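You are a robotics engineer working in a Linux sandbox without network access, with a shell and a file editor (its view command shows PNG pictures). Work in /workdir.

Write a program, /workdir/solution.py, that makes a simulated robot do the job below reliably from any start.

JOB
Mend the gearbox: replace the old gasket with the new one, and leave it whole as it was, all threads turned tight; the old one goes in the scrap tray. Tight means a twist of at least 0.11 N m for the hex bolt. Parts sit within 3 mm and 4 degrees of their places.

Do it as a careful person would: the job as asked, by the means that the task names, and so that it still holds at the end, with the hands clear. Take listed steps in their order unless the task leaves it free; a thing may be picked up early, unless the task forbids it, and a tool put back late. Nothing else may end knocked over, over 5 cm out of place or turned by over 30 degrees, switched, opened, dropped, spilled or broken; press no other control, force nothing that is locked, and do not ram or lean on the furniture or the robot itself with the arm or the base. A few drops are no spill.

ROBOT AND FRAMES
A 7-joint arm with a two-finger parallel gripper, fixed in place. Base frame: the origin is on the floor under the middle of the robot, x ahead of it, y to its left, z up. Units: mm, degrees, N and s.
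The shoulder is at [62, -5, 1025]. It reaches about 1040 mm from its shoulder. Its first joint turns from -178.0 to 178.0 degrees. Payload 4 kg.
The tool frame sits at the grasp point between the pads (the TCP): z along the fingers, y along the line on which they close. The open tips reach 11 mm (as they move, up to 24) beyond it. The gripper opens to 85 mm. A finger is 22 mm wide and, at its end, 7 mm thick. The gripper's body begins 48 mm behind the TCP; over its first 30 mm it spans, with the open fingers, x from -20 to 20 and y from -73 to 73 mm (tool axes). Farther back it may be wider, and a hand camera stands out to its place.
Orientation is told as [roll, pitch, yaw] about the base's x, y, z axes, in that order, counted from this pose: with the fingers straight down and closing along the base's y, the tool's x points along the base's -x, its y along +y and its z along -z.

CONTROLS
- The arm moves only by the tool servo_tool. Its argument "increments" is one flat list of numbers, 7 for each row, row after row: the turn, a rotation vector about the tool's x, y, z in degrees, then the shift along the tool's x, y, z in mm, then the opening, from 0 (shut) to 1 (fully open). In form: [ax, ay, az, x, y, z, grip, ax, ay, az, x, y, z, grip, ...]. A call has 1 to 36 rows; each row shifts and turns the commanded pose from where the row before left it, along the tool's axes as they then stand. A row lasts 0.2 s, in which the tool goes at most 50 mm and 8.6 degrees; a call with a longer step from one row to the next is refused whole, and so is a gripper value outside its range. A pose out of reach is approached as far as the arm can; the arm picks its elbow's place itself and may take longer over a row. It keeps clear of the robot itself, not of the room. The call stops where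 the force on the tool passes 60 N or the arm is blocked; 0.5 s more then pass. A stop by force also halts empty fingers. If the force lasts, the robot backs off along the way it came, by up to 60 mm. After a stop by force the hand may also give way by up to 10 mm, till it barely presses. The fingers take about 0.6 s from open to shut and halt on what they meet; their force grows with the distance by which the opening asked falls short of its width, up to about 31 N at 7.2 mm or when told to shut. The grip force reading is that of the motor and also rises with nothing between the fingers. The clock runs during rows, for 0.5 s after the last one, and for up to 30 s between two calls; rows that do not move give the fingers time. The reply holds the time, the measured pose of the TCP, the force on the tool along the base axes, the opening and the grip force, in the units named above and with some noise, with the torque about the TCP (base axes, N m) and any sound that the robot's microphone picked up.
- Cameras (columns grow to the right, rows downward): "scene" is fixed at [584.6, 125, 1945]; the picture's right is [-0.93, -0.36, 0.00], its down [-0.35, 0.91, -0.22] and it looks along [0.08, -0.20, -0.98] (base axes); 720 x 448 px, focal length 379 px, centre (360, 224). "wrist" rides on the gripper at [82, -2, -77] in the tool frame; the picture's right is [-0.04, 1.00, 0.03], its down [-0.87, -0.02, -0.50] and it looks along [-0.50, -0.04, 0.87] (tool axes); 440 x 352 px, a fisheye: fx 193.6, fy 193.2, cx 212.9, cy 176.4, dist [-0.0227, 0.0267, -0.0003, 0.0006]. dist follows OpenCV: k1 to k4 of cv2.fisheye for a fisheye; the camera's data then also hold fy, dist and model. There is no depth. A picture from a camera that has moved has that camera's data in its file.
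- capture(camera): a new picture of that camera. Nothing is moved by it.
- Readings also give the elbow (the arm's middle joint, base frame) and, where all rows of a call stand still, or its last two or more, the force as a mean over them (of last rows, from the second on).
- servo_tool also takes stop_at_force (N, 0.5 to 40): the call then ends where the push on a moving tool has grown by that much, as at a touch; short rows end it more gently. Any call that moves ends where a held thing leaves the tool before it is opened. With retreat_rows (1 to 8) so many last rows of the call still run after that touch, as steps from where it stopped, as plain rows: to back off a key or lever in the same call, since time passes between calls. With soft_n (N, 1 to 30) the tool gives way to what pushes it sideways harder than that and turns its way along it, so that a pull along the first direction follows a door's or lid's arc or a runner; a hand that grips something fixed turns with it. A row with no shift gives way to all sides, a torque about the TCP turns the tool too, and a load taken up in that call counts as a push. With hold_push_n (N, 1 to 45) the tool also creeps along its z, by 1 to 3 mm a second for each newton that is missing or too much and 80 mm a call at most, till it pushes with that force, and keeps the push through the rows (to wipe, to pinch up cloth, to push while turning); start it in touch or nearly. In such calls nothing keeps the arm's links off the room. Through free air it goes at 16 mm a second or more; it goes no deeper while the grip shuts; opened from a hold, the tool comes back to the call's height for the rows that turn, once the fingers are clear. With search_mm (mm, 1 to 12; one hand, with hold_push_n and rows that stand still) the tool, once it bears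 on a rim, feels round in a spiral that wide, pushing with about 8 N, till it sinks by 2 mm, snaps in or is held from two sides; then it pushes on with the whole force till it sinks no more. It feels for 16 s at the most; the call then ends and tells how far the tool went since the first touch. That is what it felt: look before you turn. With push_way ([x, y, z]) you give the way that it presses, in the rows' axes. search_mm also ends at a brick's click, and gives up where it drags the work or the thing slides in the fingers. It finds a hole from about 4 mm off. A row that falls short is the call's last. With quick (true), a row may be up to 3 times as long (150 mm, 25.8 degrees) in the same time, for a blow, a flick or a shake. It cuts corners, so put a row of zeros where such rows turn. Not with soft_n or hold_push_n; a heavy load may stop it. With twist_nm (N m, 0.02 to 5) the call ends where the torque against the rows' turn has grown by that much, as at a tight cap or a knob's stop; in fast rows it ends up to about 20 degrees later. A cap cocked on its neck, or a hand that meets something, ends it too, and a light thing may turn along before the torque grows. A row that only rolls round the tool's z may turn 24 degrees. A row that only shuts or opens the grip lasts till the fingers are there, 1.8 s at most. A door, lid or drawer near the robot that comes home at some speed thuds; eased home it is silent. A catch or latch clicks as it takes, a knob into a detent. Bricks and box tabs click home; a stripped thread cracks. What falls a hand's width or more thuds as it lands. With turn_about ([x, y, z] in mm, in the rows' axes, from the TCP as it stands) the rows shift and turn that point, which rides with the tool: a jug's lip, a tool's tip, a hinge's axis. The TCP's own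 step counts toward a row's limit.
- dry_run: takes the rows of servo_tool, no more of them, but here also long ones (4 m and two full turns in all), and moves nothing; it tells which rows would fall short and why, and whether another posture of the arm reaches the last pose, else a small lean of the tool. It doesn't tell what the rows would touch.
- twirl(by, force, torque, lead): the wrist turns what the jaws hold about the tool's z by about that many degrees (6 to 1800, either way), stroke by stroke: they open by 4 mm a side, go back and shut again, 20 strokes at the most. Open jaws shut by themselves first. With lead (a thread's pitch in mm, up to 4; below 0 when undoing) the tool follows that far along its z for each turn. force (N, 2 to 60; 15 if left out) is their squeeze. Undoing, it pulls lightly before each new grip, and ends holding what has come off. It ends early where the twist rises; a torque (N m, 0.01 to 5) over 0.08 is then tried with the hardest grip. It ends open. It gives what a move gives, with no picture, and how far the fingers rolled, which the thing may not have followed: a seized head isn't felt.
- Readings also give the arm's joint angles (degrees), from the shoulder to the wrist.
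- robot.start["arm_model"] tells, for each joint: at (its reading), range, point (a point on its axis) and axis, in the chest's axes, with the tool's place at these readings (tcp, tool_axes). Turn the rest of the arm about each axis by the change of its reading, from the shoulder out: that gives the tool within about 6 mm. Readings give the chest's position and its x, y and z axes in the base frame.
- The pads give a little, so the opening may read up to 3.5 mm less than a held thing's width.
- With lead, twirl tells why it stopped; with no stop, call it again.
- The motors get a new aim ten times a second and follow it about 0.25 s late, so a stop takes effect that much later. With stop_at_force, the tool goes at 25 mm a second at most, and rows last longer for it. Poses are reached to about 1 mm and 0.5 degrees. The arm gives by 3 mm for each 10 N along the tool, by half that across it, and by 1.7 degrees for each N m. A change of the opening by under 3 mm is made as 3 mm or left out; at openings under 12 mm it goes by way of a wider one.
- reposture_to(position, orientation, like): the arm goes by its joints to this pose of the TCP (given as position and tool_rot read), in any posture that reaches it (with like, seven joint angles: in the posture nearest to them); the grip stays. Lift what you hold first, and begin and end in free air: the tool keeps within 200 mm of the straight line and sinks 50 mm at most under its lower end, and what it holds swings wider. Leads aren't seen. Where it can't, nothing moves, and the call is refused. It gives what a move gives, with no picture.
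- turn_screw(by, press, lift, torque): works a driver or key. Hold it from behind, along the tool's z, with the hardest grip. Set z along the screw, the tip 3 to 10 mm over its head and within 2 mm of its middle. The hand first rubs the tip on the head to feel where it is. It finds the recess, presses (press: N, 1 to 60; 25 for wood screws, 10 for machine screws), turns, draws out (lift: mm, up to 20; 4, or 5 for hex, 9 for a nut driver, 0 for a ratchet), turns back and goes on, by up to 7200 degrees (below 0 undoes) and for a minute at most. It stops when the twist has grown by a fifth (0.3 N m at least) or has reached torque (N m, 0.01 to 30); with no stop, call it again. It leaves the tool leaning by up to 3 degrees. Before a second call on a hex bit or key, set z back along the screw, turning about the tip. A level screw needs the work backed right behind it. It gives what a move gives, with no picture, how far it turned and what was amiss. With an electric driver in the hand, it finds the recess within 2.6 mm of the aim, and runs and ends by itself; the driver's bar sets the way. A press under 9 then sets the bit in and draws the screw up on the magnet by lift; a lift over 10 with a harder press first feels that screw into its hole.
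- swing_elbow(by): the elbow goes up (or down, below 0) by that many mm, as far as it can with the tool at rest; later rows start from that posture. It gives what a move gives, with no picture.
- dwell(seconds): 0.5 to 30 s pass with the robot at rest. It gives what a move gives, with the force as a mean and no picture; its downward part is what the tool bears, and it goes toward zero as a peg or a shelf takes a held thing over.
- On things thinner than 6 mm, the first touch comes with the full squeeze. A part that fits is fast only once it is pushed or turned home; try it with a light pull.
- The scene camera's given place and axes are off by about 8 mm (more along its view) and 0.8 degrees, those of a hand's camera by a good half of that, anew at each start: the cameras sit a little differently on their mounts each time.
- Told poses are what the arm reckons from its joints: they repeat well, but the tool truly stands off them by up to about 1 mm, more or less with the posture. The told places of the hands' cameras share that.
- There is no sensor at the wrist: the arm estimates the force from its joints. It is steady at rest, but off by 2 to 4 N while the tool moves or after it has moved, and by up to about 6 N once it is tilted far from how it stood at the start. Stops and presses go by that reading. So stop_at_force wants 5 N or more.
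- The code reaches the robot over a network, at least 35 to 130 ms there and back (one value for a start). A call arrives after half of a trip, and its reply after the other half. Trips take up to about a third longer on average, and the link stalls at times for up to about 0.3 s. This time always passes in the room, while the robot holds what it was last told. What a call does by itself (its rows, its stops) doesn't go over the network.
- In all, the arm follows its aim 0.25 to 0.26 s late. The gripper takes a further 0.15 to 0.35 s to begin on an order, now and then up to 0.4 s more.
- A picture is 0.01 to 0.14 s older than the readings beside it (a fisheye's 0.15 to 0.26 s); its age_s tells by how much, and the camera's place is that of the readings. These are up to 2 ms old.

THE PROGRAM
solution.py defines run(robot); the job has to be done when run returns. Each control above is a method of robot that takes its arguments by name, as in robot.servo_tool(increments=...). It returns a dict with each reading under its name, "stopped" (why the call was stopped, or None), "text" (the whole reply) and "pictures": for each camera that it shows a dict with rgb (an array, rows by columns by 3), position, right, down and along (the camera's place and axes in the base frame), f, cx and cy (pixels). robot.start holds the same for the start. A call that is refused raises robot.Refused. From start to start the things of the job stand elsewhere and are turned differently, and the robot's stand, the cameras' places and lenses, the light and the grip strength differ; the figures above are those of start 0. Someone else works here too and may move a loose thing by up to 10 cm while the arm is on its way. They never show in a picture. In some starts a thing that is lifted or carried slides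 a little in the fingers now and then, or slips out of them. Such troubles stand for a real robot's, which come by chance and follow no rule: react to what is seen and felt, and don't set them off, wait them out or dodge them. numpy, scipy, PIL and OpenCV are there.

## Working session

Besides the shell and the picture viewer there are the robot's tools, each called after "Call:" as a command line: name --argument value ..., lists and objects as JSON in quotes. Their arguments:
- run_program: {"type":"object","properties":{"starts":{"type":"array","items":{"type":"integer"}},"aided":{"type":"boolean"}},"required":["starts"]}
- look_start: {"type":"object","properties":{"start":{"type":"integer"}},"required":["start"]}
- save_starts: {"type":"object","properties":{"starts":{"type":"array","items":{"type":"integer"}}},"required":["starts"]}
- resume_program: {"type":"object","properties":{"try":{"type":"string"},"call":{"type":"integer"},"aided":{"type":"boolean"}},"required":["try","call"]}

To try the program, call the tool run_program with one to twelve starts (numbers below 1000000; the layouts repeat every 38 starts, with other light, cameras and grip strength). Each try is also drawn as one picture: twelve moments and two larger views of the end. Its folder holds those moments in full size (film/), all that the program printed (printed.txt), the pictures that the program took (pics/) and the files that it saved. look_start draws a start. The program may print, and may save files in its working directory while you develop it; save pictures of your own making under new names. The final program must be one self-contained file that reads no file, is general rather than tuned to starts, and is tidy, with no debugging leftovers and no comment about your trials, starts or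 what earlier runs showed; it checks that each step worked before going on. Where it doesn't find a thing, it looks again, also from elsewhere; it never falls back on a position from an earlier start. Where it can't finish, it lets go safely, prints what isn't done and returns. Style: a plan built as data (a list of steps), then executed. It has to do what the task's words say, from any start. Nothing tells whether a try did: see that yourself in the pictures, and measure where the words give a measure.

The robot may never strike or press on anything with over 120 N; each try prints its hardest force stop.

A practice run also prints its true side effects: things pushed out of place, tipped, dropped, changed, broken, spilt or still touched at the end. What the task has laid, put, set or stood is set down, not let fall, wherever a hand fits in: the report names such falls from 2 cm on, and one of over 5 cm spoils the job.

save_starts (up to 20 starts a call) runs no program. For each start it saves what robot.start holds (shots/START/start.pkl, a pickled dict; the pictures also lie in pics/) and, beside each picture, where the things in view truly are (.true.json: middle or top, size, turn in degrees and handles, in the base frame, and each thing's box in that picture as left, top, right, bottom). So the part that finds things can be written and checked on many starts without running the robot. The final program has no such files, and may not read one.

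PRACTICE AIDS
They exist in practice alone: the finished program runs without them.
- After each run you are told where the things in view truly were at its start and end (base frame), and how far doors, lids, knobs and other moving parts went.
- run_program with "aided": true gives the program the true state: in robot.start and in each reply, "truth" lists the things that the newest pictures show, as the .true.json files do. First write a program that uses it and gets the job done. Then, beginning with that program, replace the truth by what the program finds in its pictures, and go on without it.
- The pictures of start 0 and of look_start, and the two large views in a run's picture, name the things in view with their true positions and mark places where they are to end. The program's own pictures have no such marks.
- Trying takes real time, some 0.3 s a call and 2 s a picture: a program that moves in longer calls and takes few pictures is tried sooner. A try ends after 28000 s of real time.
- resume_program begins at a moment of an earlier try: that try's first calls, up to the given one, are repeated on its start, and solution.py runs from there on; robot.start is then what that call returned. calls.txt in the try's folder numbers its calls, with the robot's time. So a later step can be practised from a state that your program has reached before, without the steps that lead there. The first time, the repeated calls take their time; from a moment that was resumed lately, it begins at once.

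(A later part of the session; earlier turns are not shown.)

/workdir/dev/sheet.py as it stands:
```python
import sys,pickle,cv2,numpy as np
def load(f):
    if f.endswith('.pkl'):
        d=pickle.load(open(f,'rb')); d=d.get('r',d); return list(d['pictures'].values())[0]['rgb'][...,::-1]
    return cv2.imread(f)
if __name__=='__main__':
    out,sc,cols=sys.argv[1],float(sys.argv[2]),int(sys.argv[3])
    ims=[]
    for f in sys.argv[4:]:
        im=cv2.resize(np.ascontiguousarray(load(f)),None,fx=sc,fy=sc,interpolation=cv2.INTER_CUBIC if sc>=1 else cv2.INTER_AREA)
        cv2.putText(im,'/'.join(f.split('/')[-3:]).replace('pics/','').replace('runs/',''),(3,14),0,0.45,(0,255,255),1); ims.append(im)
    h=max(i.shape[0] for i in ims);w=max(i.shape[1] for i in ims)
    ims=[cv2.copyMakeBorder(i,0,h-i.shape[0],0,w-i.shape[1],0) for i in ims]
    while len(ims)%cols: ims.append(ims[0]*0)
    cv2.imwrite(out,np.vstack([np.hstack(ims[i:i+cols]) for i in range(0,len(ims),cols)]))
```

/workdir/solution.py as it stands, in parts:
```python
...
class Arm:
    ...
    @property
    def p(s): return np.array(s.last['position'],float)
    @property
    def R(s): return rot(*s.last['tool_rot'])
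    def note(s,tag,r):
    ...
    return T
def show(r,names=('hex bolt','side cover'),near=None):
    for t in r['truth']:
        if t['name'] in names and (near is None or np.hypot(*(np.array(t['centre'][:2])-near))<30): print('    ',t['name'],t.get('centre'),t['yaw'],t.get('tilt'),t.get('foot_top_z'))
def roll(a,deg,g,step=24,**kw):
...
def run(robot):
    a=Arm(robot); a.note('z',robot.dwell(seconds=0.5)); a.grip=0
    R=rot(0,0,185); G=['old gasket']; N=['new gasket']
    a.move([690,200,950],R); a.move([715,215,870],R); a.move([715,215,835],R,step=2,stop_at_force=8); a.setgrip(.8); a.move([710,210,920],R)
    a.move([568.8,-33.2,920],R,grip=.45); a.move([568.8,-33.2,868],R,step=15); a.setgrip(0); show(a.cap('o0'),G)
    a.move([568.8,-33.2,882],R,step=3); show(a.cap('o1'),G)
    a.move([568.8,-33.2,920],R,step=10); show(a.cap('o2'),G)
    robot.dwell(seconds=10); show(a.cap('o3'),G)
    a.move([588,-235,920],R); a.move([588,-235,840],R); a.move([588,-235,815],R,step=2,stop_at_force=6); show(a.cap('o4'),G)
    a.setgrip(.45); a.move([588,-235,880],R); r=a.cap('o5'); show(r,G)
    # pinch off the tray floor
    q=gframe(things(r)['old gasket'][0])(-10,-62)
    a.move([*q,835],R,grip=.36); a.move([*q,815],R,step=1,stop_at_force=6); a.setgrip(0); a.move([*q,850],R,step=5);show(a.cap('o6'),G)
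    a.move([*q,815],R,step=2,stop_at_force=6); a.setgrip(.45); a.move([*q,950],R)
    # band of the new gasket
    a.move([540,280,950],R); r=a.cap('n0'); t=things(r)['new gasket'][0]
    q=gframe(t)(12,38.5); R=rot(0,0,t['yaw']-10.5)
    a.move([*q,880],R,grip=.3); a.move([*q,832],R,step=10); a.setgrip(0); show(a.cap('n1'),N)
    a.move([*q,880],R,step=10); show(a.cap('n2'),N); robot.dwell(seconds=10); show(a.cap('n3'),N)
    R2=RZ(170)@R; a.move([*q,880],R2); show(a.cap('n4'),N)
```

```bash
cd /workdir/runs/; cd $(ls | tail -1); pwd; cut -c1-140 printed.txt | head -24;  python3 ../../dev/sheet.py ../../tmp/a.png 1.4 3 o0.pkl o2.pkl o4.pkl o6.pkl n1.pkl n4.pkl
```

```text
/workdir/runs/011_start0
z t 534.3 p [632.8, -37.4, 950.7] r [-0.1, -0.3, -175.1] F [0.4, -0.1, -4.2] T [0.02, 0.04, -0.08] w 40.0 gf 30.4  
move t 536.3 p [689.7, 200.6, 949.0] r [0.0, -0.1, -175.2] F [-0.3, -0.1, -2.2] T [-0.04, 0.0, -0.03] w 40.0 gf 30.8  
move t 537.6 p [715.8, 215.3, 870.9] r [-0.1, -0.1, -174.7] F [-0.4, 0.5, -3.9] T [-0.12, -0.01, -0.18] w 40.0 gf 30.8  
move t 541.5 p [716.2, 215.0, 846.4] r [-0.2, 0.6, -175.0] F [0.9, -0.4, -1.5] T [-0.11, 0.16, 0.05] w 40.0 gf 30.8 stopped in row 17: the f
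grip t 542.7 p [715.6, 214.6, 846.5] r [0.0, 0.1, -175.0] F [0.7, 0.4, -0.8] T [-0.08, 0.08, -0.11] w 68.0 gf 0.1  
move t 543.8 p [709.5, 210.2, 920.0] r [0.0, 0.2, -175.0] F [1.3, 0.5, 0.1] T [-0.14, 0.22, -0.08] w 68.0 gf 0.1  
move t 546.1 p [568.5, -33.1, 921.0] r [-0.1, 0.3, -175.1] F [0.6, -1.1, -2.2] T [0.19, 0.09, -0.23] w 38.0 gf 0.0  
move t 547.5 p [568.4, -33.0, 867.3] r [0.1, -0.2, -175.1] F [0.7, 1.1, -1.0] T [-0.13, 0.17, 0.05] w 38.0 gf 0.1  
grip t 548.7 p [568.4, -33.0, 867.5] r [0.1, -0.2, -175.1] F [0.9, 1.5, -1.2] T [-0.14, 0.19, 0.05] w 22.4 gf 30.5  
     old gasket [623.0, -44.0, 850.0] -85.0 0 [849.0, 851.0]
move t 550.3 p [569.3, -32.9, 881.4] r [0.1, -0.2, -175.1] F [1.3, 1.1, -1.8] T [0.0, 0.21, -0.24] w 22.4 gf 31.1  
     old gasket [624.0, -44.0, 864.0] -85.0 0 [863.0, 865.0]
move t 551.7 p [568.8, -33.6, 920.0] r [0.2, -0.1, -174.6] F [-0.4, 0.7, -2.9] T [-0.13, -0.03, -0.07] w 22.4 gf 31.2  
     old gasket [624.0, -45.0, 903.0] -84.0 0 [902.0, 904.0]
     old gasket [624.0, -45.0, 903.0] -84.0 0 [902.0, 904.0]
move t 564.2 p [587.6, -235.2, 919.3] r [-0.2, 0.3, -174.9] F [0.8, 2.3, -1.9] T [-0.34, 0.1, -0.07] w 22.4 gf 30.4  
move t 565.2 p [586.0, -232.4, 834.5] r [-0.1, -0.4, -175.4] F [-1.1, 3.5, -5.9] T [-0.29, -0.21, 0.13] w 22.8 gf 30.3  
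move t 567.0 p [588.6, -236.5, 834.0] r [0.1, -0.1, -175.0] F [0.6, 0.7, 0.0] T [-0.1, 0.28, 0.06] w 22.8 gf 30.6 stopped in row 6: the forc
     old gasket [642.0, -249.0, 828.0] -84.0 15 [803.0, 852.0]
grip t 568.2 p [588.4, -236.2, 834.0] r [0.1, -0.1, -175.0] F [1.8, -0.2, -1.3] T [0.02, 0.32, -0.04] w 38.0 gf 0.1  
move t 569.2 p [587.3, -234.7, 879.4] r [0.1, -0.1, -175.0] F [1.4, 2.0, -1.3] T [-0.13, 0.22, -0.12] w 38.0 gf 0.1  
     old gasket [641.0, -248.0, 811.0] -84.0 7 [798.0, 824.0]
move t 570.7 p [586.1, -238.0, 835.2] r [0.0, 0.2, -174.9] F [0.4, 0.7, 0.3] T [-0.15, 0.1, -0.01] w 31.2 gf 0.1  
move t 574.3 p [586.7, -238.6, 826.0] r [0.0, 0.2, -174.9] F [-0.6, 0.4, 0.0] T [0.01, -0.13, -0.05] w 31.2 gf 0.1 stopped in row 15: the fo
```

View /workdir/tmp/a.png

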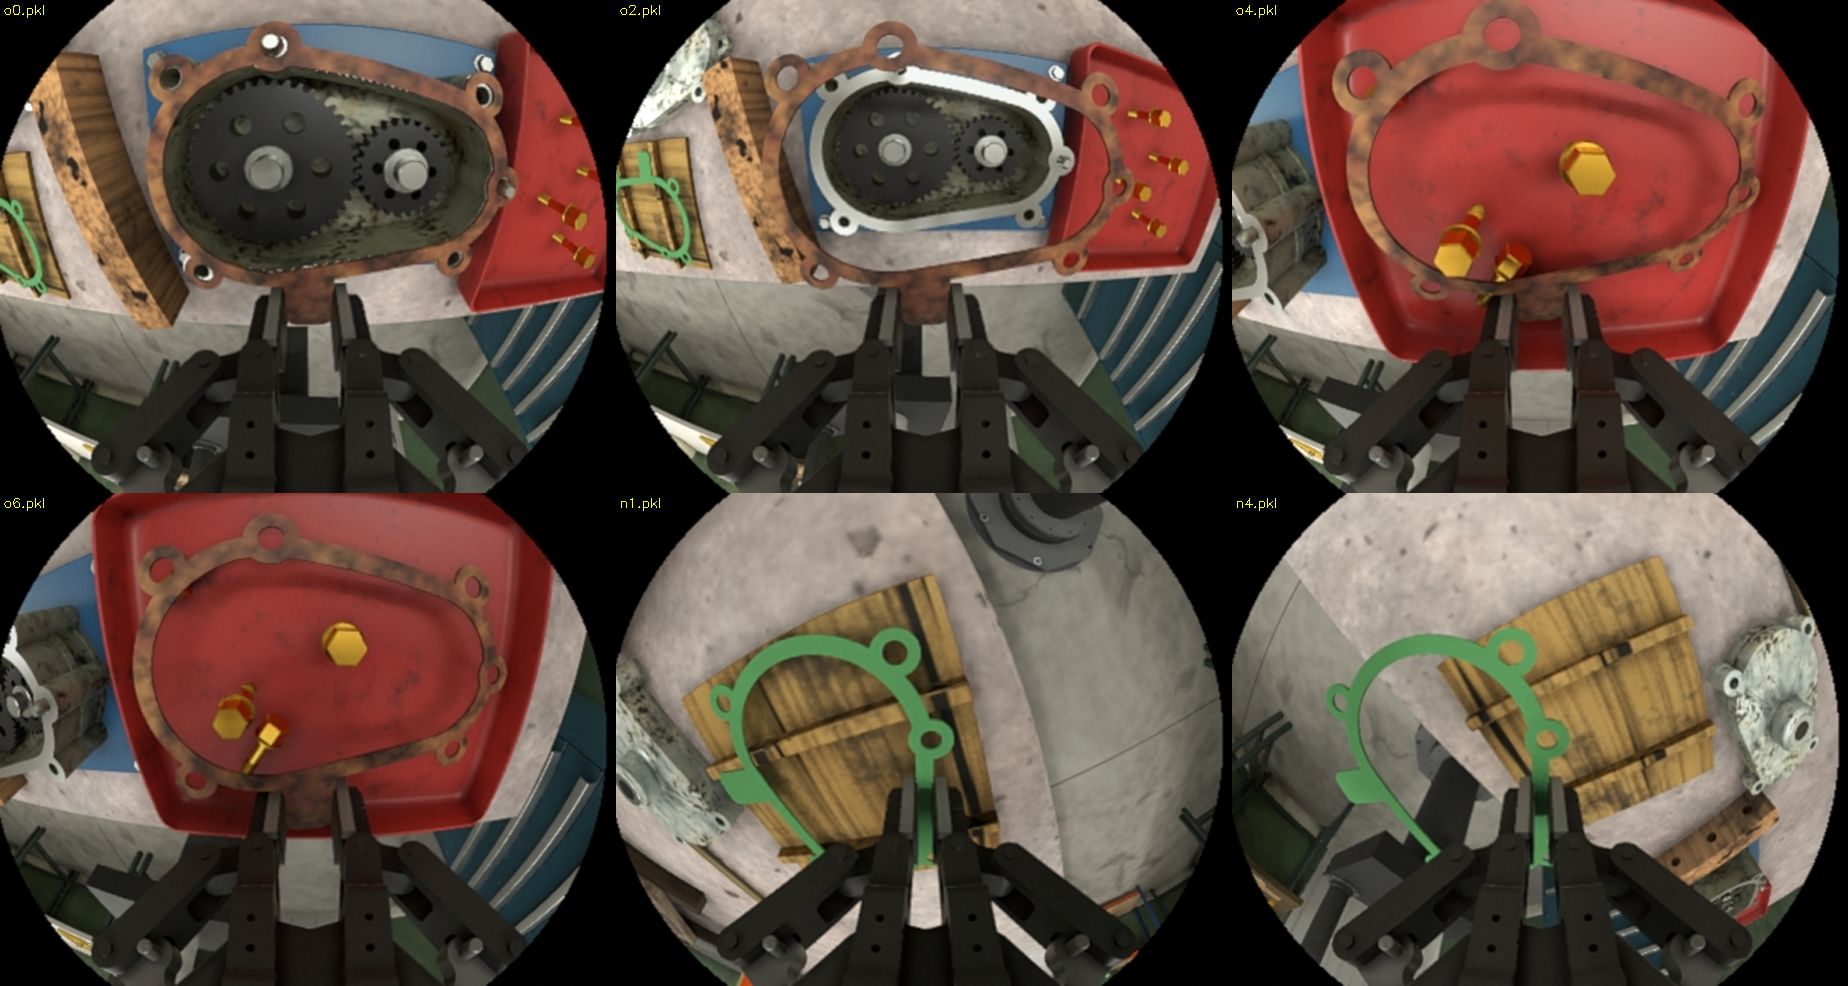

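```bash
cd /workdir && mkdir -p src && cat > src/00_head.py <<'E'
"""Replace the gasket of a gearbox: bolts out, cover off, gaskets swapped, cover on, bolts tight.

Units are mm, degrees, N and s. The hand camera does the seeing; its mount is calibrated on the new gasket.
"""
from dataclasses import dataclass

import cv2
import numpy as np
from scipy import ndimage
from scipy.optimize import least_squares
from scipy.spatial.transform import Rotation

UP = np.array([0.0, 0.0, 1.0])


class Unfinished(Exception):
    """A step could not be done."""


# ---------------------------------------------------------------- geometry

def turn(vector):
    """Rotation matrix of a rotation vector."""
    return Rotation.from_rotvec(np.array(vector, float), degrees=True).as_matrix()


def turn_vector(matrix):
    return Rotation.from_matrix(matrix).as_rotvec(degrees=True)


def unit(vector):
    vector = np.asarray(vector, float)
    return vector / (np.linalg.norm(vector, axis=-1, keepdims=True) + 1e-12)


def heading(angle):
    """Level unit vector(s) at the given angle(s) from x."""
    angle = np.radians(angle)
    return np.stack([np.cos(angle), np.sin(angle), 0 * angle], -1)


def bearing(vector):
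    return np.degrees(np.arctan2(vector[1], vector[0]))


def wrap(angle, period=360.0):
    return (angle + period / 2) % period - period / 2


def apart(a, b):
    """Level distance between points."""
    return np.linalg.norm(np.asarray(a)[..., :2] - np.asarray(b)[..., :2], axis=-1)


def at_height(point, z):
    return np.array([point[0], point[1], z], float)


def swing(a, b):
    """The shortest rotation vector that takes direction a to direction b."""
    axis = np.cross(a, b)
    return unit(axis) * np.degrees(np.arctan2(np.linalg.norm(axis), np.dot(a, b)))


@dataclass(frozen=True)
class Pose:
    p: np.ndarray
    R: np.ndarray

    @staticmethod
    def level(point, yaw=0.0):
        return Pose(np.array(point, float), turn(UP * yaw))

    def __matmul__(self, other):
        return Pose(self.of(other.p), self.R @ other.R)

    def of(self, points):
        return np.asarray(points, float) @ self.R.T + self.p

    def inverse(self):
        return Pose(-self.R.T @ self.p, self.R.T)

    def shifted(self, shift):
        return Pose(self.p + shift, self.R)

    def turned(self, vector, pivot=None):
        pivot = self.p if pivot is None else pivot
        rotation = turn(vector)
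        return Pose(pivot + rotation @ (self.p - pivot), rotation @ self.R)

    def nudged(self, step):
        """Shifted by step[:3] and turned by step[3:6], both in its own axes."""
        return self @ Pose(np.asarray(step[:3], float), turn(step[3:6]))

    @property
    def yaw(self):
        return bearing(self.R[:, 0])

    @property
    def tilt(self):
        return np.linalg.norm(swing(UP, self.R[:, 2]))


E
cat > src/10_arm.py <<'E'
# ---------------------------------------------------------------- the arm

FINGERS_DOWN = np.diag([-1.0, 1.0, -1.0])
FULL_OPENING = 85.0
MAX_ROWS = 36


def tip_reach(opening):
    """How far the finger tips stand beyond the TCP: they swing on links as the jaws shut."""
    return 24.0 - 13.0 * (max(opening - 10.0, 0.0) / 75.0) ** 2


def hand_down(point, yaw):
    return Pose(np.array(point, float), turn(UP * yaw) @ FINGERS_DOWN)


class Arm:
    """Absolute moves on top of servo_tool, which only takes steps from the pose last commanded."""

    def __init__(self, robot):
        self.robot = robot
        self.reading = robot.start
        self.aim = self.pose
        self.settled_readings = 1
        self.opening = FULL_OPENING
        model = robot.start["arm_model"]
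        joints = np.array(model["point"])
        self.shoulder = np.array(robot.start["chest position"]) + at_height(joints[0], joints[1][2])
        self.span = np.linalg.norm(joints[3] - joints[1]) + np.linalg.norm(joints[5] - joints[3])
        self.hand_length = np.linalg.norm(model["tcp"] - joints[5])

    @property
    def pose(self):
        rotation = Rotation.from_euler("xyz", self.reading["tool_rot"], degrees=True).as_matrix()
        return Pose(np.array(self.reading["position"], float), rotation @ FINGERS_DOWN)

    @property
    def width(self):
        return self.reading["width"]

    def easy_yaw(self, point):
        """The hand's yaw over a point that leaves the last joint in the middle of its range."""
        return 180.0 + bearing(np.asarray(point) - self.shoulder)

    def slack(self, pose):
        """How much reach the arm has to spare at a pose."""
        return self.span - np.linalg.norm(pose.of([0, 0, -self.hand_length]) - self.shoulder)

    def leaned(self, pose, pivot, spare=15.0, rise=0.0, axis=None, most=40.0):
        """The pose, leaned outward about the pivot just enough to be in reach, also when raised by rise."""
        outward = np.cross(unit(at_height(pivot - self.shoulder, 0)), UP)
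        axis = outward if axis is None else axis * np.copysign(1.0, axis @ outward)
        for angle in np.arange(0.0, most + 0.1, 0.5):
            leaning = pose.turned(axis * angle, pivot)
            if self.slack(leaning.shifted(UP * rise)) >= spare:
                break
        return leaning

    def lean_and_yaw(self, pose):
        lean = swing(-UP, pose.R[:, 2])
        yaw = bearing((turn(-lean) @ pose.R @ FINGERS_DOWN)[:, 0])
        easy = self.easy_yaw(pose.p)
        return lean, easy + wrap(yaw - easy)

    def path(self, start, goal, step, turn_step):
        """Poses on the straight way to the goal, turning the way round that the wrist can."""
        (lean0, yaw0), (lean1, yaw1) = self.lean_and_yaw(start), self.lean_and_yaw(goal)
        angle = np.linalg.norm(lean1 - lean0) + abs(yaw1 - yaw0)
        count = int(max(np.linalg.norm(goal.p - start.p) / step, angle / turn_step)) + 1
        return [hand_down(start.p + t * (goal.p - start.p), yaw0 + t * (yaw1 - yaw0)).turned(lean0 + t * (lean1 - lean0))
                for t in np.arange(1, count + 1) / count]

    def send(self, rows, **options):
        """Run rows of [turn, shift, opening]; returns why they were stopped, or None."""
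        for first in range(0, len(rows), MAX_ROWS):
            chunk = rows[first:first + MAX_ROWS]
            way = [self.aim]
            for row in chunk:
                way.append(way[-1].nudged([*row[3:6], *row[:3]]))
            flat = [float(value) for row in chunk for value in (*row[:6], row[6] / FULL_OPENING)]
            self.reading = self.robot.servo_tool(increments=flat, **options)
            self.aim, self.opening = way[-1], chunk[-1][6]
            if self.reading["stopped"] or np.linalg.norm(self.pose.p - self.aim.p) > 12:
                self.resume_from(way)
                return self.reading["stopped"] or "the pose was not reached"
        return None

    def resume_from(self, way):
        """After a stop, the commanded pose lies on the way, as far along as the tool got."""
        here = self.pose
        fine = [Pose(a.p + t * (b.p - a.p), a.R @ turn(t * turn_vector(a.R.T @ b.R)))
                for a, b in zip(way, way[1:]) for t in np.linspace(0, 1, 13)]
        misses = [np.hypot(np.linalg.norm(q.p - here.p), np.linalg.norm(turn_vector(q.R.T @ here.R))) for q in fine]
        self.aim, self.settled_readings = (fine[int(np.argmin(misses))], 3) if min(misses) < 3 else (here, 1)

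    def go(self, *goals, opening=None, step=30.0, turn_step=8.0, rest=0, **options):
        """Move through the goals, step mm a row, then stand still for some rows."""
        opening = self.opening if opening is None else opening
        rows, aim = [], self.aim
        for goal in goals:
            for pose in self.path(aim, goal, step, turn_step):
                change = aim.inverse() @ pose
                shift, spin = np.round(change.p, 1), np.round(turn_vector(change.R), 1)
                rows.append([*spin, *shift, opening])
                aim = aim.nudged([*shift, *spin])
        return self.send(rows + [[0] * 6 + [opening]] * rest, **options)

    def hover(self, *goals, **options):
        """Move through free air and come to rest; the reading there corrects the reckoned aim."""
        stopped = self.go(*goals, rest=3, **options)
        if not stopped:
            self.settled_readings += 1
            miss = self.aim.inverse() @ self.pose
            miss = np.r_[miss.p, turn_vector(miss.R)]
            gain = 1.0 if np.linalg.norm(miss) > 3 else max(1 / self.settled_readings, 0.1)
            self.aim = self.aim.nudged(gain * miss)
        return stopped

    def jaws(self, opening, rest=0):
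        self.send([[0] * 6 + [opening]] * (1 + rest))
        return self.width

    def reposture(self, pose, joints):
        angles = Rotation.from_matrix(pose.R @ FINGERS_DOWN).as_euler("xyz", degrees=True)
        self.reading = self.robot.reposture_to(position=pose.p.tolist(), orientation=angles.tolist(), like=list(joints))
        self.aim, self.settled_readings = self.pose, 1


E
cat > dev/logger.py <<'E'


# ---- development wrapper
import pickle as _pk, time as _tm
class _Log:
    def __init__(s,robot):
        s._r=robot; s.start=robot.start; s.Refused=robot.Refused; s.f=open('log.pkl','wb'); _pk.dump(('start',{},robot.start),s.f); s.truth={}; s._t(robot.start); s.n=0
    def _t(s,r):
        d={}
        for t in r.get('truth',[]): d.setdefault(t['name'],[]).append(t)
        s.truth.update(d)
    def __getattr__(s,name):
        fn=getattr(s._r,name)
        def call(**kw):
            r=fn(**kw); s.n+=1; _pk.dump((name,kw,r),s.f); s.f.flush(); s._t(r); return r
        return call
    def mark(s,tag): _pk.dump(('mark',{},tag),s.f)
_run=run
def run(robot):
    _run(_Log(robot))
E
cat > dev/ex8.py <<'E'
def view_pose(arm,target,yaw,pitch,dist):
    h=hand_down(target,arm.easy_yaw(target)+yaw); h=h.turned(h.R[:,1]*pitch)
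    d=unit([-0.31,-0.035,0.95]); pt=np.array([82,-2,-77])+d*dist
    return arm.leaned(Pose(target-h.R@pt,h.R),target)
def run(robot):
    arm=Arm(robot)
    def cap(tag,cam='wrist'): robot.mark(tag); return robot.capture(camera=cam)
    def T(n): return robot.truth[n][0]
    def gpose():
        t=T('new gasket'); s=t['size'][0]/158
        return Pose.level(t['centre'],t['yaw']).nudged([-5.5*s,8.3*s,0,0,0,0]),s
    def rel(tag):
        g,s=gpose(); r=arm.pose.inverse()@g
        print(tag,'t',arm.reading['t'],'rel',np.round(r.p),round(r.yaw),'tilt',T('new gasket')['tilt'],'w',arm.width,'tcpz',arm.pose.p[2],'gz',g.p[2],(arm.reading['stopped'] or '')[:60],[ (k,v) for k,v in arm.reading.items() if 'sound' in k or 'heard' in k])
    arm.reposture(hand_down([450,0,1100],180),[0,15,0,80,0,85,0])
    for y in (-120,120):
        arm.hover(hand_down([560,y,1090],180).turned([0,-25,0])); cap('over')
    g,s=gpose()
    for yaw,pitch,dist in ((-100,0,170),(0,30,170),(0,0,210),(100,0,170)):
        arm.hover(view_pose(arm,g.p,yaw,pitch,dist+25)); cap('gask')
    c=np.array(T('side cover')['centre'])
    arm.go(arm.aim.shifted(UP*50-heading(bearing(arm.aim.p))*25))
    for yaw,pitch,dist in ((90,5,160),(0,25,170),(0,-5,160),(-90,5,160)):
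        arm.hover(view_pose(arm,c,yaw,pitch,dist)); cap('gear')
    table=T('gasket rest')['foot_top_z'][0]
    def grip_at(u,v,ang,depth):
        g,s=gpose(); q=g.of([u*s,v*s,0]); e=arm.easy_yaw(q)
        h=hand_down(q+UP*(24-depth),e+wrap(g.yaw+ang-e,180))
        return arm.leaned(h,q,rise=30)
    cands=[grip_at(12,38.5,-10.5,5),grip_at(18,-37.5,10.5,5)]
    h=min(cands,key=lambda h:apart(h.p,arm.shoulder)); k=0 if h is cands[0] else 1
    arm.hover(arm.leaned(h.shifted(UP*110),h.p),h.shifted(UP*40),opening=26); cap('pre'); rel('pre')
    h=[grip_at(12,38.5,-10.5,5),grip_at(18,-37.5,10.5,5)][k]
    arm.go(h.shifted(UP*12)); arm.go(h,step=2,stop_at_force=6); arm.jaws(0); rel('grip lean %.0f'%(180-h.tilt))
    arm.hover(h.shifted(UP*30),step=10); cap('held'); rel('lift')
    g,s=gpose(); inh=arm.pose.inverse()@g
    spot=np.array([min(g.p[0],c[0])-10,g.p[1]+175,table+1])
    hi=Pose.level(spot+UP*40,-90+bearing(spot))@inh.inverse()
    for i in range(2):
        arm.hover(hi); rel('carry')
        arm.hover(h.shifted(UP*30)); rel('back')
    arm.hover(hi); cap('held'); rel('carry')
    arm.go(hi.shifted(-UP*25)); arm.go(hi.shifted(-UP*45),step=2,stop_at_force=6); arm.jaws(26); arm.hover(hi); cap('bench'); rel('laid')
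    h=grip_at(-10,-62,90,6)
    arm.hover(h.shifted(UP*40),opening=32); cap('bench'); h=grip_at(-10,-62,90,6)
    arm.go(h.shifted(UP*12)); arm.go(h,step=1,stop_at_force=6); rel('touch table %.0f'%table); arm.jaws(0); rel('pinch lean %.0f'%(180-h.tilt))
    arm.hover(h.shifted(UP*36),step=10); cap('held'); rel('lift')
    arm.hover(h.shifted(UP*36+[-40,-40,0])); rel('carry')
E
cat src/00_head.py src/10_arm.py dev/ex8.py dev/logger.py > solution.py
```

```text
(no output)
```

Call:
run_program --starts '[1,2,3,4,5,6]' --aided true

```text
start 1: the program ran to its end; ended at 93 s after 48 calls; force stops 0; side effects: gc gasket is still touched; picture: runs/012_start1/film.png
truly, at the start (base frame, mm): new gasket middle [599.0, 170.0, 817.0], turned 36.0 degrees; side cover middle [545.0, -154.0, 874.0], turned -93.0 degrees; hex bolt middle [587.0, -94.0, 869.0], turned -132.0 degrees; hex bolt middle [504.0, -89.0, 868.0], turned -59.0 degrees; hex bolt middle [576.0, -209.0, 868.0], turned 84.0 degrees; hex bolt middle [503.0, -205.0, 867.0], turned -178.0 degrees; old gasket middle [534.0, -154.0, 854.0], turned -93.0 degrees; scrap top [561.0, -397.0, 804.0], turned -104.0 degrees; scrap tray middle [561.0, -397.0, 815.0], turned -104.0 degrees; bolt block middle [509.0, 22.0, 816.0], turned -138.0 degrees
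truly, at the end (base frame, mm): new gasket middle [556.0, 131.0, 847.0], turned 35.0 degrees; side cover middle [545.0, -154.0, 874.0], turned -93.0 degrees; old gasket middle [534.0, -154.0, 854.0], turned -93.0 degrees; scrap top [561.0, -397.0, 804.0], turned -104.0 degrees; bolt block middle [509.0, 22.0, 816.0], turned -138.0 degrees; gasket rest middle [582.0, 179.0, 808.0], turned -131.0 degrees; choke lever middle [883.0, 163.0, 992.0], turned to -0.0 degrees (shut 0.0, open 45.0); throttle lever middle [941.0, 58.0, 1032.0], turned to 0.0 degrees (shut 0.0, open 30.0); fuel hose middle [913.0, 354.0, 806.0]
truly, parts that move: throttle lever turns from 0 (shut) to 30 (open) degrees: 0 at the start, 0 to 0 on the way, 0 at the end; choke lever turns from 0 (shut) to 45 (open) degrees: -0 at the start, -0 to -0 on the way, -0 at the end; fuel tap turns from 0 (shut) to 60 (open) degrees: 0.1 at the start, 0.1 to 0.1 on the way, 0.1 at the end
pre t 49.9 rel [-5. 39. 59.] -11 tilt 0 w 26.4 tcpz 876.0 gz 817.0  []
grip lean 180 t 54.5 rel [-7. 39. 25.] -10 tilt 0 w 0.0 tcpz 842.2 gz 817.0  []
lift t 55.5 rel [-6. 38. 43.] -10 tilt 0 w 0.0 tcpz 859.7 gz 817.0 stopped in row 3: the held thing left the tool; the commande []
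carry t 59.3 rel [175.  60.  67.] -102 tilt 0 w 0.0 tcpz 883.5 gz 817.0  []
back t 62.9 rel [-6. 39. 49.] -10 tilt 0 w 0.0 tcpz 866.4 gz 817.0  []
carry t 66.5 rel [175.  60.  67.] -102 tilt 0 w 0.0 tcpz 883.4 gz 817.0  []
back t 70.2 rel [-6. 38. 49.] -10 tilt 0 w 0.0 tcpz 866.1 gz 817.0  []
carry t 73.8 rel [174.  60.  67.] -101 tilt 0 w 0.0 tcpz 883.5 gz 817.0  []
laid t 80.5 rel [175.  59.  67.] -102 tilt 0 w 26.0 tcpz 883.6 gz 817.0  []
touch table 800 t 87.4 rel [-62. -10.  23.] -90 tilt 0 w 32.0 tcpz 840.4 gz 817.0 stopped in row 10: the force on the tool changed by as much  []
pinch lean 180 t 88.7 rel [-62. -10.  24.] -90 tilt 0 w 21.6 tcpz 841.1 gz 817.0  []
lift t 90.7 rel [-62. -10.  24.] -90 tilt 0 w 21.6 tcpz 870.3 gz 846.0  []
carry t 92.5 rel [-63. -10.  24.] -90 tilt 0 w 21.6 tcpz 871.1 gz 847.0  []

start 2: the program ran to its end; ended at 82 s after 48 calls; force stops 0; side effects: none; picture: runs/012_start2/film.png
truly, at the start (base frame, mm): new gasket middle [745.0, 339.0, 815.0], turned 71.0 degrees; side cover middle [693.0, -19.0, 875.0], turned -93.0 degrees; old gasket middle [681.0, -18.0, 854.0], turned -93.0 degrees; scrap top [708.0, -275.0, 803.0], turned -103.0 degrees
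truly, at the end (base frame, mm): new gasket middle [731.0, 357.0, 815.0], turned 46.0 degrees; side cover middle [693.0, -19.0, 875.0], turned -93.0 degrees; old gasket middle [681.0, -18.0, 854.0], turned -93.0 degrees; scrap top [708.0, -275.0, 803.0], turned -103.0 degrees; gasket rest middle [729.0, 336.0, 807.0], turned -120.0 degrees; bolt block middle [764.0, 171.0, 814.0], turned -101.0 degrees; choke lever middle [1032.0, 298.0, 991.0], turned to -0.0 degrees (shut 0.0, open 45.0); fuel hose middle [1021.0, 492.0, 804.0]; throttle lever middle [1090.0, 193.0, 1031.0], turned to 0.0 degrees (shut 0.0, open 30.0)
truly, parts that move: fuel tap turns from 0 (shut) to 60 (open) degrees: 0.1 at the start, 0.1 to 0.1 on the way, 0.1 at the end; choke lever turns from 0 (shut) to 45 (open) degrees: -0 at the start, -0 to -0 on the way, -0 at the end; throttle lever turns from 0 (shut) to 30 (open) degrees: 0 at the start, 0 to 0 on the way, 0 at the end
pre t 48.6 rel [-8. 38. 60.] -11 tilt 0 w 26.4 tcpz 873.8 gz 815.0  []
grip lean 6 t 54.1 rel [-6. 42. 21.] -10 tilt 0 w 7.7 tcpz 834.5 gz 815.0  []
lift t 56.1 rel [-6. 43. 21.] -11 tilt 0 w 7.7 tcpz 863.5 gz 844.0  []
carry t 57.8 rel [-6. 42. 21.] -10 tilt 1 w 7.7 tcpz 862.9 gz 843.0  []
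back t 59.5 rel [-6. 42. 21.] -10 tilt 0 w 7.7 tcpz 863.6 gz 844.0  []
carry t 61.1 rel [-6. 42. 21.] -10 tilt 1 w 7.7 tcpz 862.9 gz 843.0  []
back t 63.0 rel [-6. 42. 21.] -10 tilt 1 w 7.7 tcpz 863.5 gz 844.0  []
carry t 64.4 rel [-6. 42. 21.] -10 tilt 1 w 7.7 tcpz 861.7 gz 842.0  []
laid t 70.3 rel [-5. 45. 44.] -14 tilt 0 w 26.4 tcpz 858.5 gz 815.0  []
touch table 799 t 77.1 rel [-63.  -9.  25.] -90 tilt 0 w 31.6 tcpz 841.0 gz 815.0 stopped in row 9: the force on the tool changed by as much a []
pinch lean 10 t 78.3 rel [-64. -13.  25.] -93 tilt 0 w 0.0 tcpz 840.8 gz 815.0  []
lift t 80.1 rel [-67.  -9.  52.] -93 tilt 0 w 0.0 tcpz 868.7 gz 815.0  []
carry t 81.8 rel [-68. -65.  61.] -93 tilt 0 w 0.0 tcpz 868.4 gz 815.0  []

start 3: the program ran to its end; ended at 89 s after 48 calls; force stops 0; side effects: gc gasket is still touched; picture: runs/012_start3/film.png
truly, at the start (base frame, mm): new gasket middle [697.0, 229.0, 813.0], turned -120.0 degrees; side cover middle [670.0, -109.0, 871.0], turned -91.0 degrees; hex bolt middle [626.0, -45.0, 863.0], turned -91.0 degrees; hex bolt middle [702.0, -163.0, 865.0], turned -132.0 degrees; hex bolt middle [628.0, -161.0, 863.0], turned -91.0 degrees; old gasket middle [658.0, -109.0, 850.0], turned -91.0 degrees; scrap top [666.0, -341.0, 800.0], turned -82.0 degrees
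truly, at the end (base frame, mm): new gasket middle [661.0, 189.0, 849.0], turned -120.0 degrees; side cover middle [670.0, -109.0, 871.0], turned -91.0 degrees; old gasket middle [658.0, -109.0, 850.0], turned -91.0 degrees; scrap top [666.0, -341.0, 800.0], turned -82.0 degrees; gasket rest middle [706.0, 227.0, 804.0], turned -136.0 degrees; bolt block middle [715.0, 79.0, 815.0], turned -48.0 degrees; choke lever middle [997.0, 218.0, 988.0], turned to -0.0 degrees (shut 0.0, open 45.0); fuel hose middle [1003.0, 375.0, 801.0]
truly, parts that move: fuel tap turns from 0 (shut) to 60 (open) degrees: 0.1 at the start, 0.1 to 0.1 on the way, 0.1 at the end; choke lever turns from 0 (shut) to 45 (open) degrees: -0 at the start, -0 to -0 on the way, -0 at the end; throttle lever turns from 0 (shut) to 30 (open) degrees: 0 at the start, 0 to 0 on the way, 0 at the end
pre t 49.5 rel [11. 40. 59.] -170 tilt 0 w 25.7 tcpz 871.8 gz 813.0  []
grip lean 180 t 53.9 rel [12. 42. 25.] -170 tilt 0 w 0.0 tcpz 837.6 gz 813.0  []
lift t 55.0 rel [12. 45. 45.] -170 tilt 0 w 0.0 tcpz 857.8 gz 813.0 stopped in row 3: the held thing left the tool; the commande []
carry t 57.8 rel [-153.  -34.   69.] -108 tilt 0 w 0.0 tcpz 882.1 gz 813.0  []
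back t 60.6 rel [12. 45. 49.] -169 tilt 0 w 0.0 tcpz 862.0 gz 813.0  []
carry t 63.3 rel [-153.  -34.   68.] -108 tilt 0 w 0.0 tcpz 881.7 gz 813.0  []
back t 66.1 rel [12. 46. 49.] -169 tilt 0 w 0.0 tcpz 862.3 gz 813.0  []
carry t 68.9 rel [-153.  -34.   68.] -108 tilt 0 w 0.0 tcpz 881.8 gz 813.0  []
laid t 75.0 rel [-153.  -34.   68.] -108 tilt 0 w 26.1 tcpz 881.9 gz 813.0  []
touch table 796 t 84.4 rel [62. 10. 18.] 90 tilt 0 w 32.0 tcpz 830.9 gz 813.0  []
pinch lean 180 t 85.6 rel [62. 10. 18.] 90 tilt 0 w 22.6 tcpz 830.8 gz 813.0  []
lift t 87.6 rel [62. 10. 18.] 90 tilt 0 w 22.6 tcpz 867.2 gz 849.0  []
carry t 89.2 rel [62. 11. 18.] 90 tilt 0 w 22.6 tcpz 866.8 gz 849.0  []

start 4: the program ran to its end; ended at 84 s after 48 calls; force stops 0; side effects: gc gasket is still touched; picture: runs/012_start4/film.png
truly, at the start (base frame, mm): new gasket middle [671.0, 261.0, 818.0], turned -61.0 degrees; side cover middle [620.0, -60.0, 877.0], turned -95.0 degrees; hex bolt middle [579.0, 10.0, 871.0], turned 168.0 degrees; hex bolt middle [573.0, -111.0, 870.0], turned -37.0 degrees; old gasket middle [607.0, -59.0, 855.0], turned -95.0 degrees; scrap top [602.0, -292.0, 803.0], turned -109.0 degrees
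truly, at the end (base frame, mm): new gasket middle [633.0, 221.0, 854.0], turned -61.0 degrees; side cover middle [620.0, -60.0, 877.0], turned -95.0 degrees; hex bolt middle [579.0, 10.0, 871.0], turned 168.0 degrees; hex bolt middle [573.0, -111.0, 870.0], turned -37.0 degrees; old gasket middle [607.0, -59.0, 855.0], turned -95.0 degrees; scrap top [602.0, -292.0, 803.0], turned -109.0 degrees; bolt block middle [612.0, 119.0, 815.0], turned -129.0 degrees; gasket rest middle [676.0, 268.0, 808.0], turned -72.0 degrees; fuel tap middle [969.0, 244.0, 963.0], turned to 0.1 degrees (shut 0.0, open 60.0); choke lever middle [969.0, 244.0, 991.0], turned to -0.0 degrees (shut 0.0, open 45.0); fuel hose middle [952.0, 369.0, 805.0]
truly, parts that move: choke lever turns from 0 (shut) to 45 (open) degrees: -0 at the start, -0 to -0 on the way, -0 at the end; fuel tap turns from 0 (shut) to 60 (open) degrees: 0.1 at the start, 0.1 to 0.1 on the way, 0.1 at the end; throttle lever turns from 0 (shut) to 30 (open) degrees: 0 at the start, 0 to 0 on the way, 0 at the end
pre t 47.4 rel [-11. -42.  59.] 10 tilt 0 w 25.5 tcpz 877.2 gz 818.0  []
grip lean 180 t 51.5 rel [-11. -43.  24.] 10 tilt 0 w 0.0 tcpz 841.8 gz 818.0  []
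lift t 52.5 rel [-11. -44.  45.] 10 tilt 0 w 0.0 tcpz 862.6 gz 818.0 stopped in row 3: the held thing left the tool; the commande []
carry t 55.2 rel [159.  35.  67.] 17 tilt 0 w 0.0 tcpz 884.6 gz 818.0  []
back t 57.8 rel [-11. -44.  49.] 11 tilt 0 w 0.0 tcpz 866.8 gz 818.0  []
carry t 60.5 rel [158.  37.  66.] 18 tilt 0 w 0.0 tcpz 883.9 gz 818.0  []
back t 63.0 rel [-10. -44.  49.] 10 tilt 0 w 0.0 tcpz 867.0 gz 818.0  []
carry t 65.6 rel [159.  37.  66.] 18 tilt 0 w 0.0 tcpz 884.2 gz 818.0  []
laid t 71.9 rel [159.  37.  66.] 18 tilt 0 w 25.8 tcpz 884.3 gz 818.0  []
touch table 799 t 79.4 rel [65. 10. 18.] 90 tilt 0 w 31.9 tcpz 836.1 gz 818.0  []
pinch lean 180 t 80.6 rel [65. 10. 18.] 90 tilt 0 w 23.6 tcpz 836.3 gz 818.0  []
lift t 82.5 rel [65. 10. 18.] 90 tilt 0 w 23.6 tcpz 872.2 gz 854.0  []
carry t 84.2 rel [64. 11. 18.] 90 tilt 0 w 23.6 tcpz 871.9 gz 854.0  []

start 5: the program ran to its end; ended at 92 s after 48 calls; force stops 0; side effects: gc gasket is still touched; picture: runs/012_start5/film.png
truly, at the start (base frame, mm): new gasket middle [586.0, 222.0, 808.0], turned -121.0 degrees; side cover middle [547.0, -79.0, 866.0], turned -86.0 degrees; hex bolt middle [581.0, -13.0, 859.0], turned 118.0 degrees; hex bolt middle [498.0, -19.0, 859.0], turned 29.0 degrees; hex bolt middle [584.0, -129.0, 859.0], turned -86.0 degrees; hex bolt middle [511.0, -134.0, 860.0], turned 46.0 degrees; old gasket middle [535.0, -80.0, 846.0], turned -86.0 degrees; scrap top [571.0, -303.0, 796.0], turned -97.0 degrees; bolt block middle [574.0, 59.0, 808.0], turned -91.0 degrees; gasket rest middle [588.0, 226.0, 800.0], turned -104.0 degrees
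truly, at the end (base frame, mm): new gasket middle [493.0, 348.0, 829.0], turned -53.0 degrees; side cover middle [547.0, -79.0, 866.0], turned -86.0 degrees; hex bolt middle [581.0, -13.0, 859.0], turned 118.0 degrees; hex bolt middle [498.0, -19.0, 859.0], turned 29.0 degrees; hex bolt middle [584.0, -129.0, 859.0], turned -86.0 degrees; hex bolt middle [511.0, -134.0, 860.0], turned 46.0 degrees; old gasket middle [535.0, -80.0, 846.0], turned -86.0 degrees; scrap top [571.0, -303.0, 796.0], turned -97.0 degrees; gasket rest middle [588.0, 226.0, 800.0], turned -104.0 degrees; bolt block middle [574.0, 59.0, 808.0], turned -91.0 degrees; fuel hose middle [800.0, 474.0, 797.0]; fuel tap middle [842.0, 278.0, 956.0], turned to 0.1 degrees (shut 0.0, open 60.0); choke lever middle [842.0, 278.0, 984.0], turned to -0.0 degrees (shut 0.0, open 45.0)
truly, parts that move: choke lever turns from 0 (shut) to 45 (open) degrees: -0 at the start, -0 to -0 on the way, -0 at the end; fuel tap turns from 0 (shut) to 60 (open) degrees: 0.1 at the start, 0.1 to 0.1 on the way, 0.1 at the end; throttle lever turns from 0 (shut) to 30 (open) degrees: 0 at the start, 0 to 0 on the way, 0 at the end; ignition switch turns from 0 (shut) to 90 (open) degrees: 0 at the start, 0 to 0 on the way, 0 at the end
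pre t 50.6 rel [12. 40. 59.] -170 tilt 0 w 26.1 tcpz 867.0 gz 808.0  []
grip lean 180 t 55.0 rel [11. 40. 19.] -170 tilt 0 w 7.4 tcpz 827.5 gz 808.0  []
lift t 57.0 rel [11. 41. 19.] -170 tilt 0 w 7.4 tcpz 857.3 gz 838.0  []
carry t 60.2 rel [11. 41. 19.] -170 tilt 0 w 7.4 tcpz 852.5 gz 833.0  []
back t 63.3 rel [11. 41. 20.] -170 tilt 0 w 7.4 tcpz 857.5 gz 838.0  []
carry t 66.3 rel [12. 41. 20.] -170 tilt 0 w 7.4 tcpz 852.7 gz 833.0  []
back t 69.4 rel [11. 40. 20.] -170 tilt 0 w 7.4 tcpz 857.5 gz 838.0  []
carry t 72.4 rel [12. 40. 19.] -170 tilt 0 w 7.4 tcpz 852.4 gz 833.0  []
laid t 78.6 rel [12. 42. 56.] -170 tilt 2 w 26.5 tcpz 852.1 gz 796.0  []
touch table 792 t 86.6 rel [62. 10. 20.] 90 tilt 2 w 32.4 tcpz 815.8 gz 796.0  []
pinch lean 180 t 87.8 rel [61. 10. 21.] 90 tilt 2 w 22.6 tcpz 816.6 gz 796.0  []
lift t 89.9 rel [60. 10. 21.] 90 tilt 2 w 22.6 tcpz 849.6 gz 829.0  []
carry t 91.7 rel [61. 10. 21.] 90 tilt 2 w 22.6 tcpz 849.7 gz 829.0  []

start 6: the program ran to its end; ended at 92 s after 48 calls; force stops 0; side effects: gc gasket is still touched; picture: runs/012_start6/film.png
truly, at the start (base frame, mm): new gasket middle [651.0, 311.0, 827.0], turned 56.0 degrees; side cover middle [595.0, -38.0, 883.0], turned -87.0 degrees; hex bolt middle [629.0, 27.0, 878.0], turned -95.0 degrees; hex bolt middle [547.0, 22.0, 875.0], turned -87.0 degrees; hex bolt middle [631.0, -88.0, 876.0], turned -108.0 degrees; hex bolt middle [558.0, -92.0, 878.0], turned -117.0 degrees; old gasket middle [583.0, -38.0, 862.0], turned -87.0 degrees; scrap top [686.0, -264.0, 813.0], turned -96.0 degrees; scrap tray middle [686.0, -264.0, 825.0], turned -96.0 degrees; bolt block middle [568.0, 91.0, 828.0], turned -101.0 degrees
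truly, at the end (base frame, mm): new gasket middle [551.0, 389.0, 849.0], turned -30.0 degrees; side cover middle [595.0, -38.0, 883.0], turned -87.0 degrees; hex bolt middle [629.0, 27.0, 878.0], turned -95.0 degrees; hex bolt middle [547.0, 22.0, 875.0], turned -87.0 degrees; hex bolt middle [631.0, -88.0, 876.0], turned -108.0 degrees; hex bolt middle [558.0, -92.0, 878.0], turned -117.0 degrees; old gasket middle [583.0, -38.0, 862.0], turned -87.0 degrees; scrap top [686.0, -264.0, 813.0], turned -96.0 degrees; gasket rest middle [627.0, 308.0, 818.0], turned -127.0 degrees; bolt block middle [568.0, 91.0, 828.0], turned -101.0 degrees; fuel tap middle [895.0, 315.0, 973.0], turned to 0.1 degrees (shut 0.0, open 60.0); fuel hose middle [897.0, 455.0, 814.0]; choke lever middle [895.0, 315.0, 1001.0], turned to -0.0 degrees (shut 0.0, open 45.0)
truly, parts that move: choke lever turns from 0 (shut) to 45 (open) degrees: -0 at the start, -0 to -0 on the way, -0 at the end; fuel tap turns from 0 (shut) to 60 (open) degrees: 0.1 at the start, 0.1 to 0.1 on the way, 0.1 at the end; throttle lever turns from 0 (shut) to 30 (open) degrees: 0 at the start, 0 to 0 on the way, 0 at the end; ignition switch turns from 0 (shut) to 90 (open) degrees: 0 at the start, 0 to 0 on the way, 0 at the end
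pre t 50.0 rel [-5. 39. 59.] -11 tilt 0 w 25.5 tcpz 885.6 gz 827.0  []
grip lean 180 t 54.3 rel [-6. 41. 19.] -11 tilt 0 w 7.5 tcpz 845.7 gz 827.0  []
lift t 56.1 rel [-6. 41. 19.] -11 tilt 0 w 7.2 tcpz 875.9 gz 857.0  []
carry t 59.6 rel [-5. 41. 19.] -10 tilt 0 w 7.2 tcpz 870.4 gz 851.0  []
back t 62.9 rel [-6. 41. 19.] -10 tilt 0 w 7.2 tcpz 875.3 gz 856.0  []
carry t 65.9 rel [-5. 41. 19.] -11 tilt 1 w 7.2 tcpz 869.3 gz 850.0  []
back t 69.3 rel [-6. 41. 19.] -11 tilt 0 w 7.2 tcpz 874.9 gz 856.0  []
carry t 72.4 rel [-6. 41. 19.] -10 tilt 1 w 7.2 tcpz 869.8 gz 850.0  []
laid t 78.8 rel [ 2. 42. 44.] -14 tilt 3 w 26.1 tcpz 859.2 gz 814.0  []
touch table 809 t 87.1 rel [62. 10. 18.] 90 tilt 3 w 31.9 tcpz 832.4 gz 814.0  []
pinch lean 180 t 88.3 rel [62. 10. 19.] 90 tilt 3 w 22.3 tcpz 833.2 gz 814.0  []
lift t 90.3 rel [62. 10. 19.] 90 tilt 3 w 22.3 tcpz 867.7 gz 849.0  []
carry t 92.0 rel [62. 10. 19.] 90 tilt 3 w 22.3 tcpz 867.6 gz 849.0  []
```

```bash
ls /workdir/runs
```

```text
002_start1
004_start0
006_start0
007_start0
008_start0
009_start0
010_start0
011_start0
012_start1
012_start2
012_start3
012_start4
012_start5
012_start6
```

```bash
cd /workdir && cat > dev/logs.py <<'E'
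import pickle,sys,cv2,numpy as np,glob
def read(run):
    out=[]
    with open(f'{run}/log.pkl' if '/' in run else f'/workdir/runs/{run}/log.pkl','rb') as f:
        while True:
            try: out.append(pickle.load(f))
            except Exception: break
    return out
def shots(run):
    """list of (tag, picture, reading, truth, call no)"""
    out=[];tag='';last=None;n=0
    for name,kw,r in read(run):
        if name=='mark': tag=r; continue
        if name!='start': n+=1
        if 'position' in r: last=r
        if name=='capture': out.append((tag,list(r['pictures'].values())[0],last,r.get('truth'),n))
    return out
def grid(ims,cols,out,sc=1,labels=None):
    ims=[cv2.resize(np.ascontiguousarray(i if i.ndim==3 else np.dstack([i]*3)),None,fx=sc,fy=sc,interpolation=cv2.INTER_CUBIC if sc>=1 else cv2.INTER_AREA) for i in ims]
    if labels:
        for i,l in zip(ims,labels): cv2.putText(i,str(l),(3,14),0,0.5,(255,255,0),1)
    h=max(i.shape[0] for i in ims);w=max(i.shape[1] for i in ims)
    ims=[cv2.copyMakeBorder(i,0,h-i.shape[0],0,w-i.shape[1],0) for i in ims]
    while len(ims)%cols: ims.append(ims[0]*0)
    cv2.imwrite(out,np.vstack([np.hstack(ims[i:i+cols]) for i in range(0,len(ims),cols)])[...,::-1])
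E
python3 - <<'E'
import sys; sys.path.insert(0,'dev')
from logs import *
ims=[];L=[]
for s in (1,3,4):
    S=shots(f'012_start{s}')
    for i in (0,3,7,10): ims.append(S[i][1]['rgb']); L.append(f'{s} {S[i][0]}')
grid(ims,4,'tmp/a.png',1.1,L)
E
```

```text
(no output)
```

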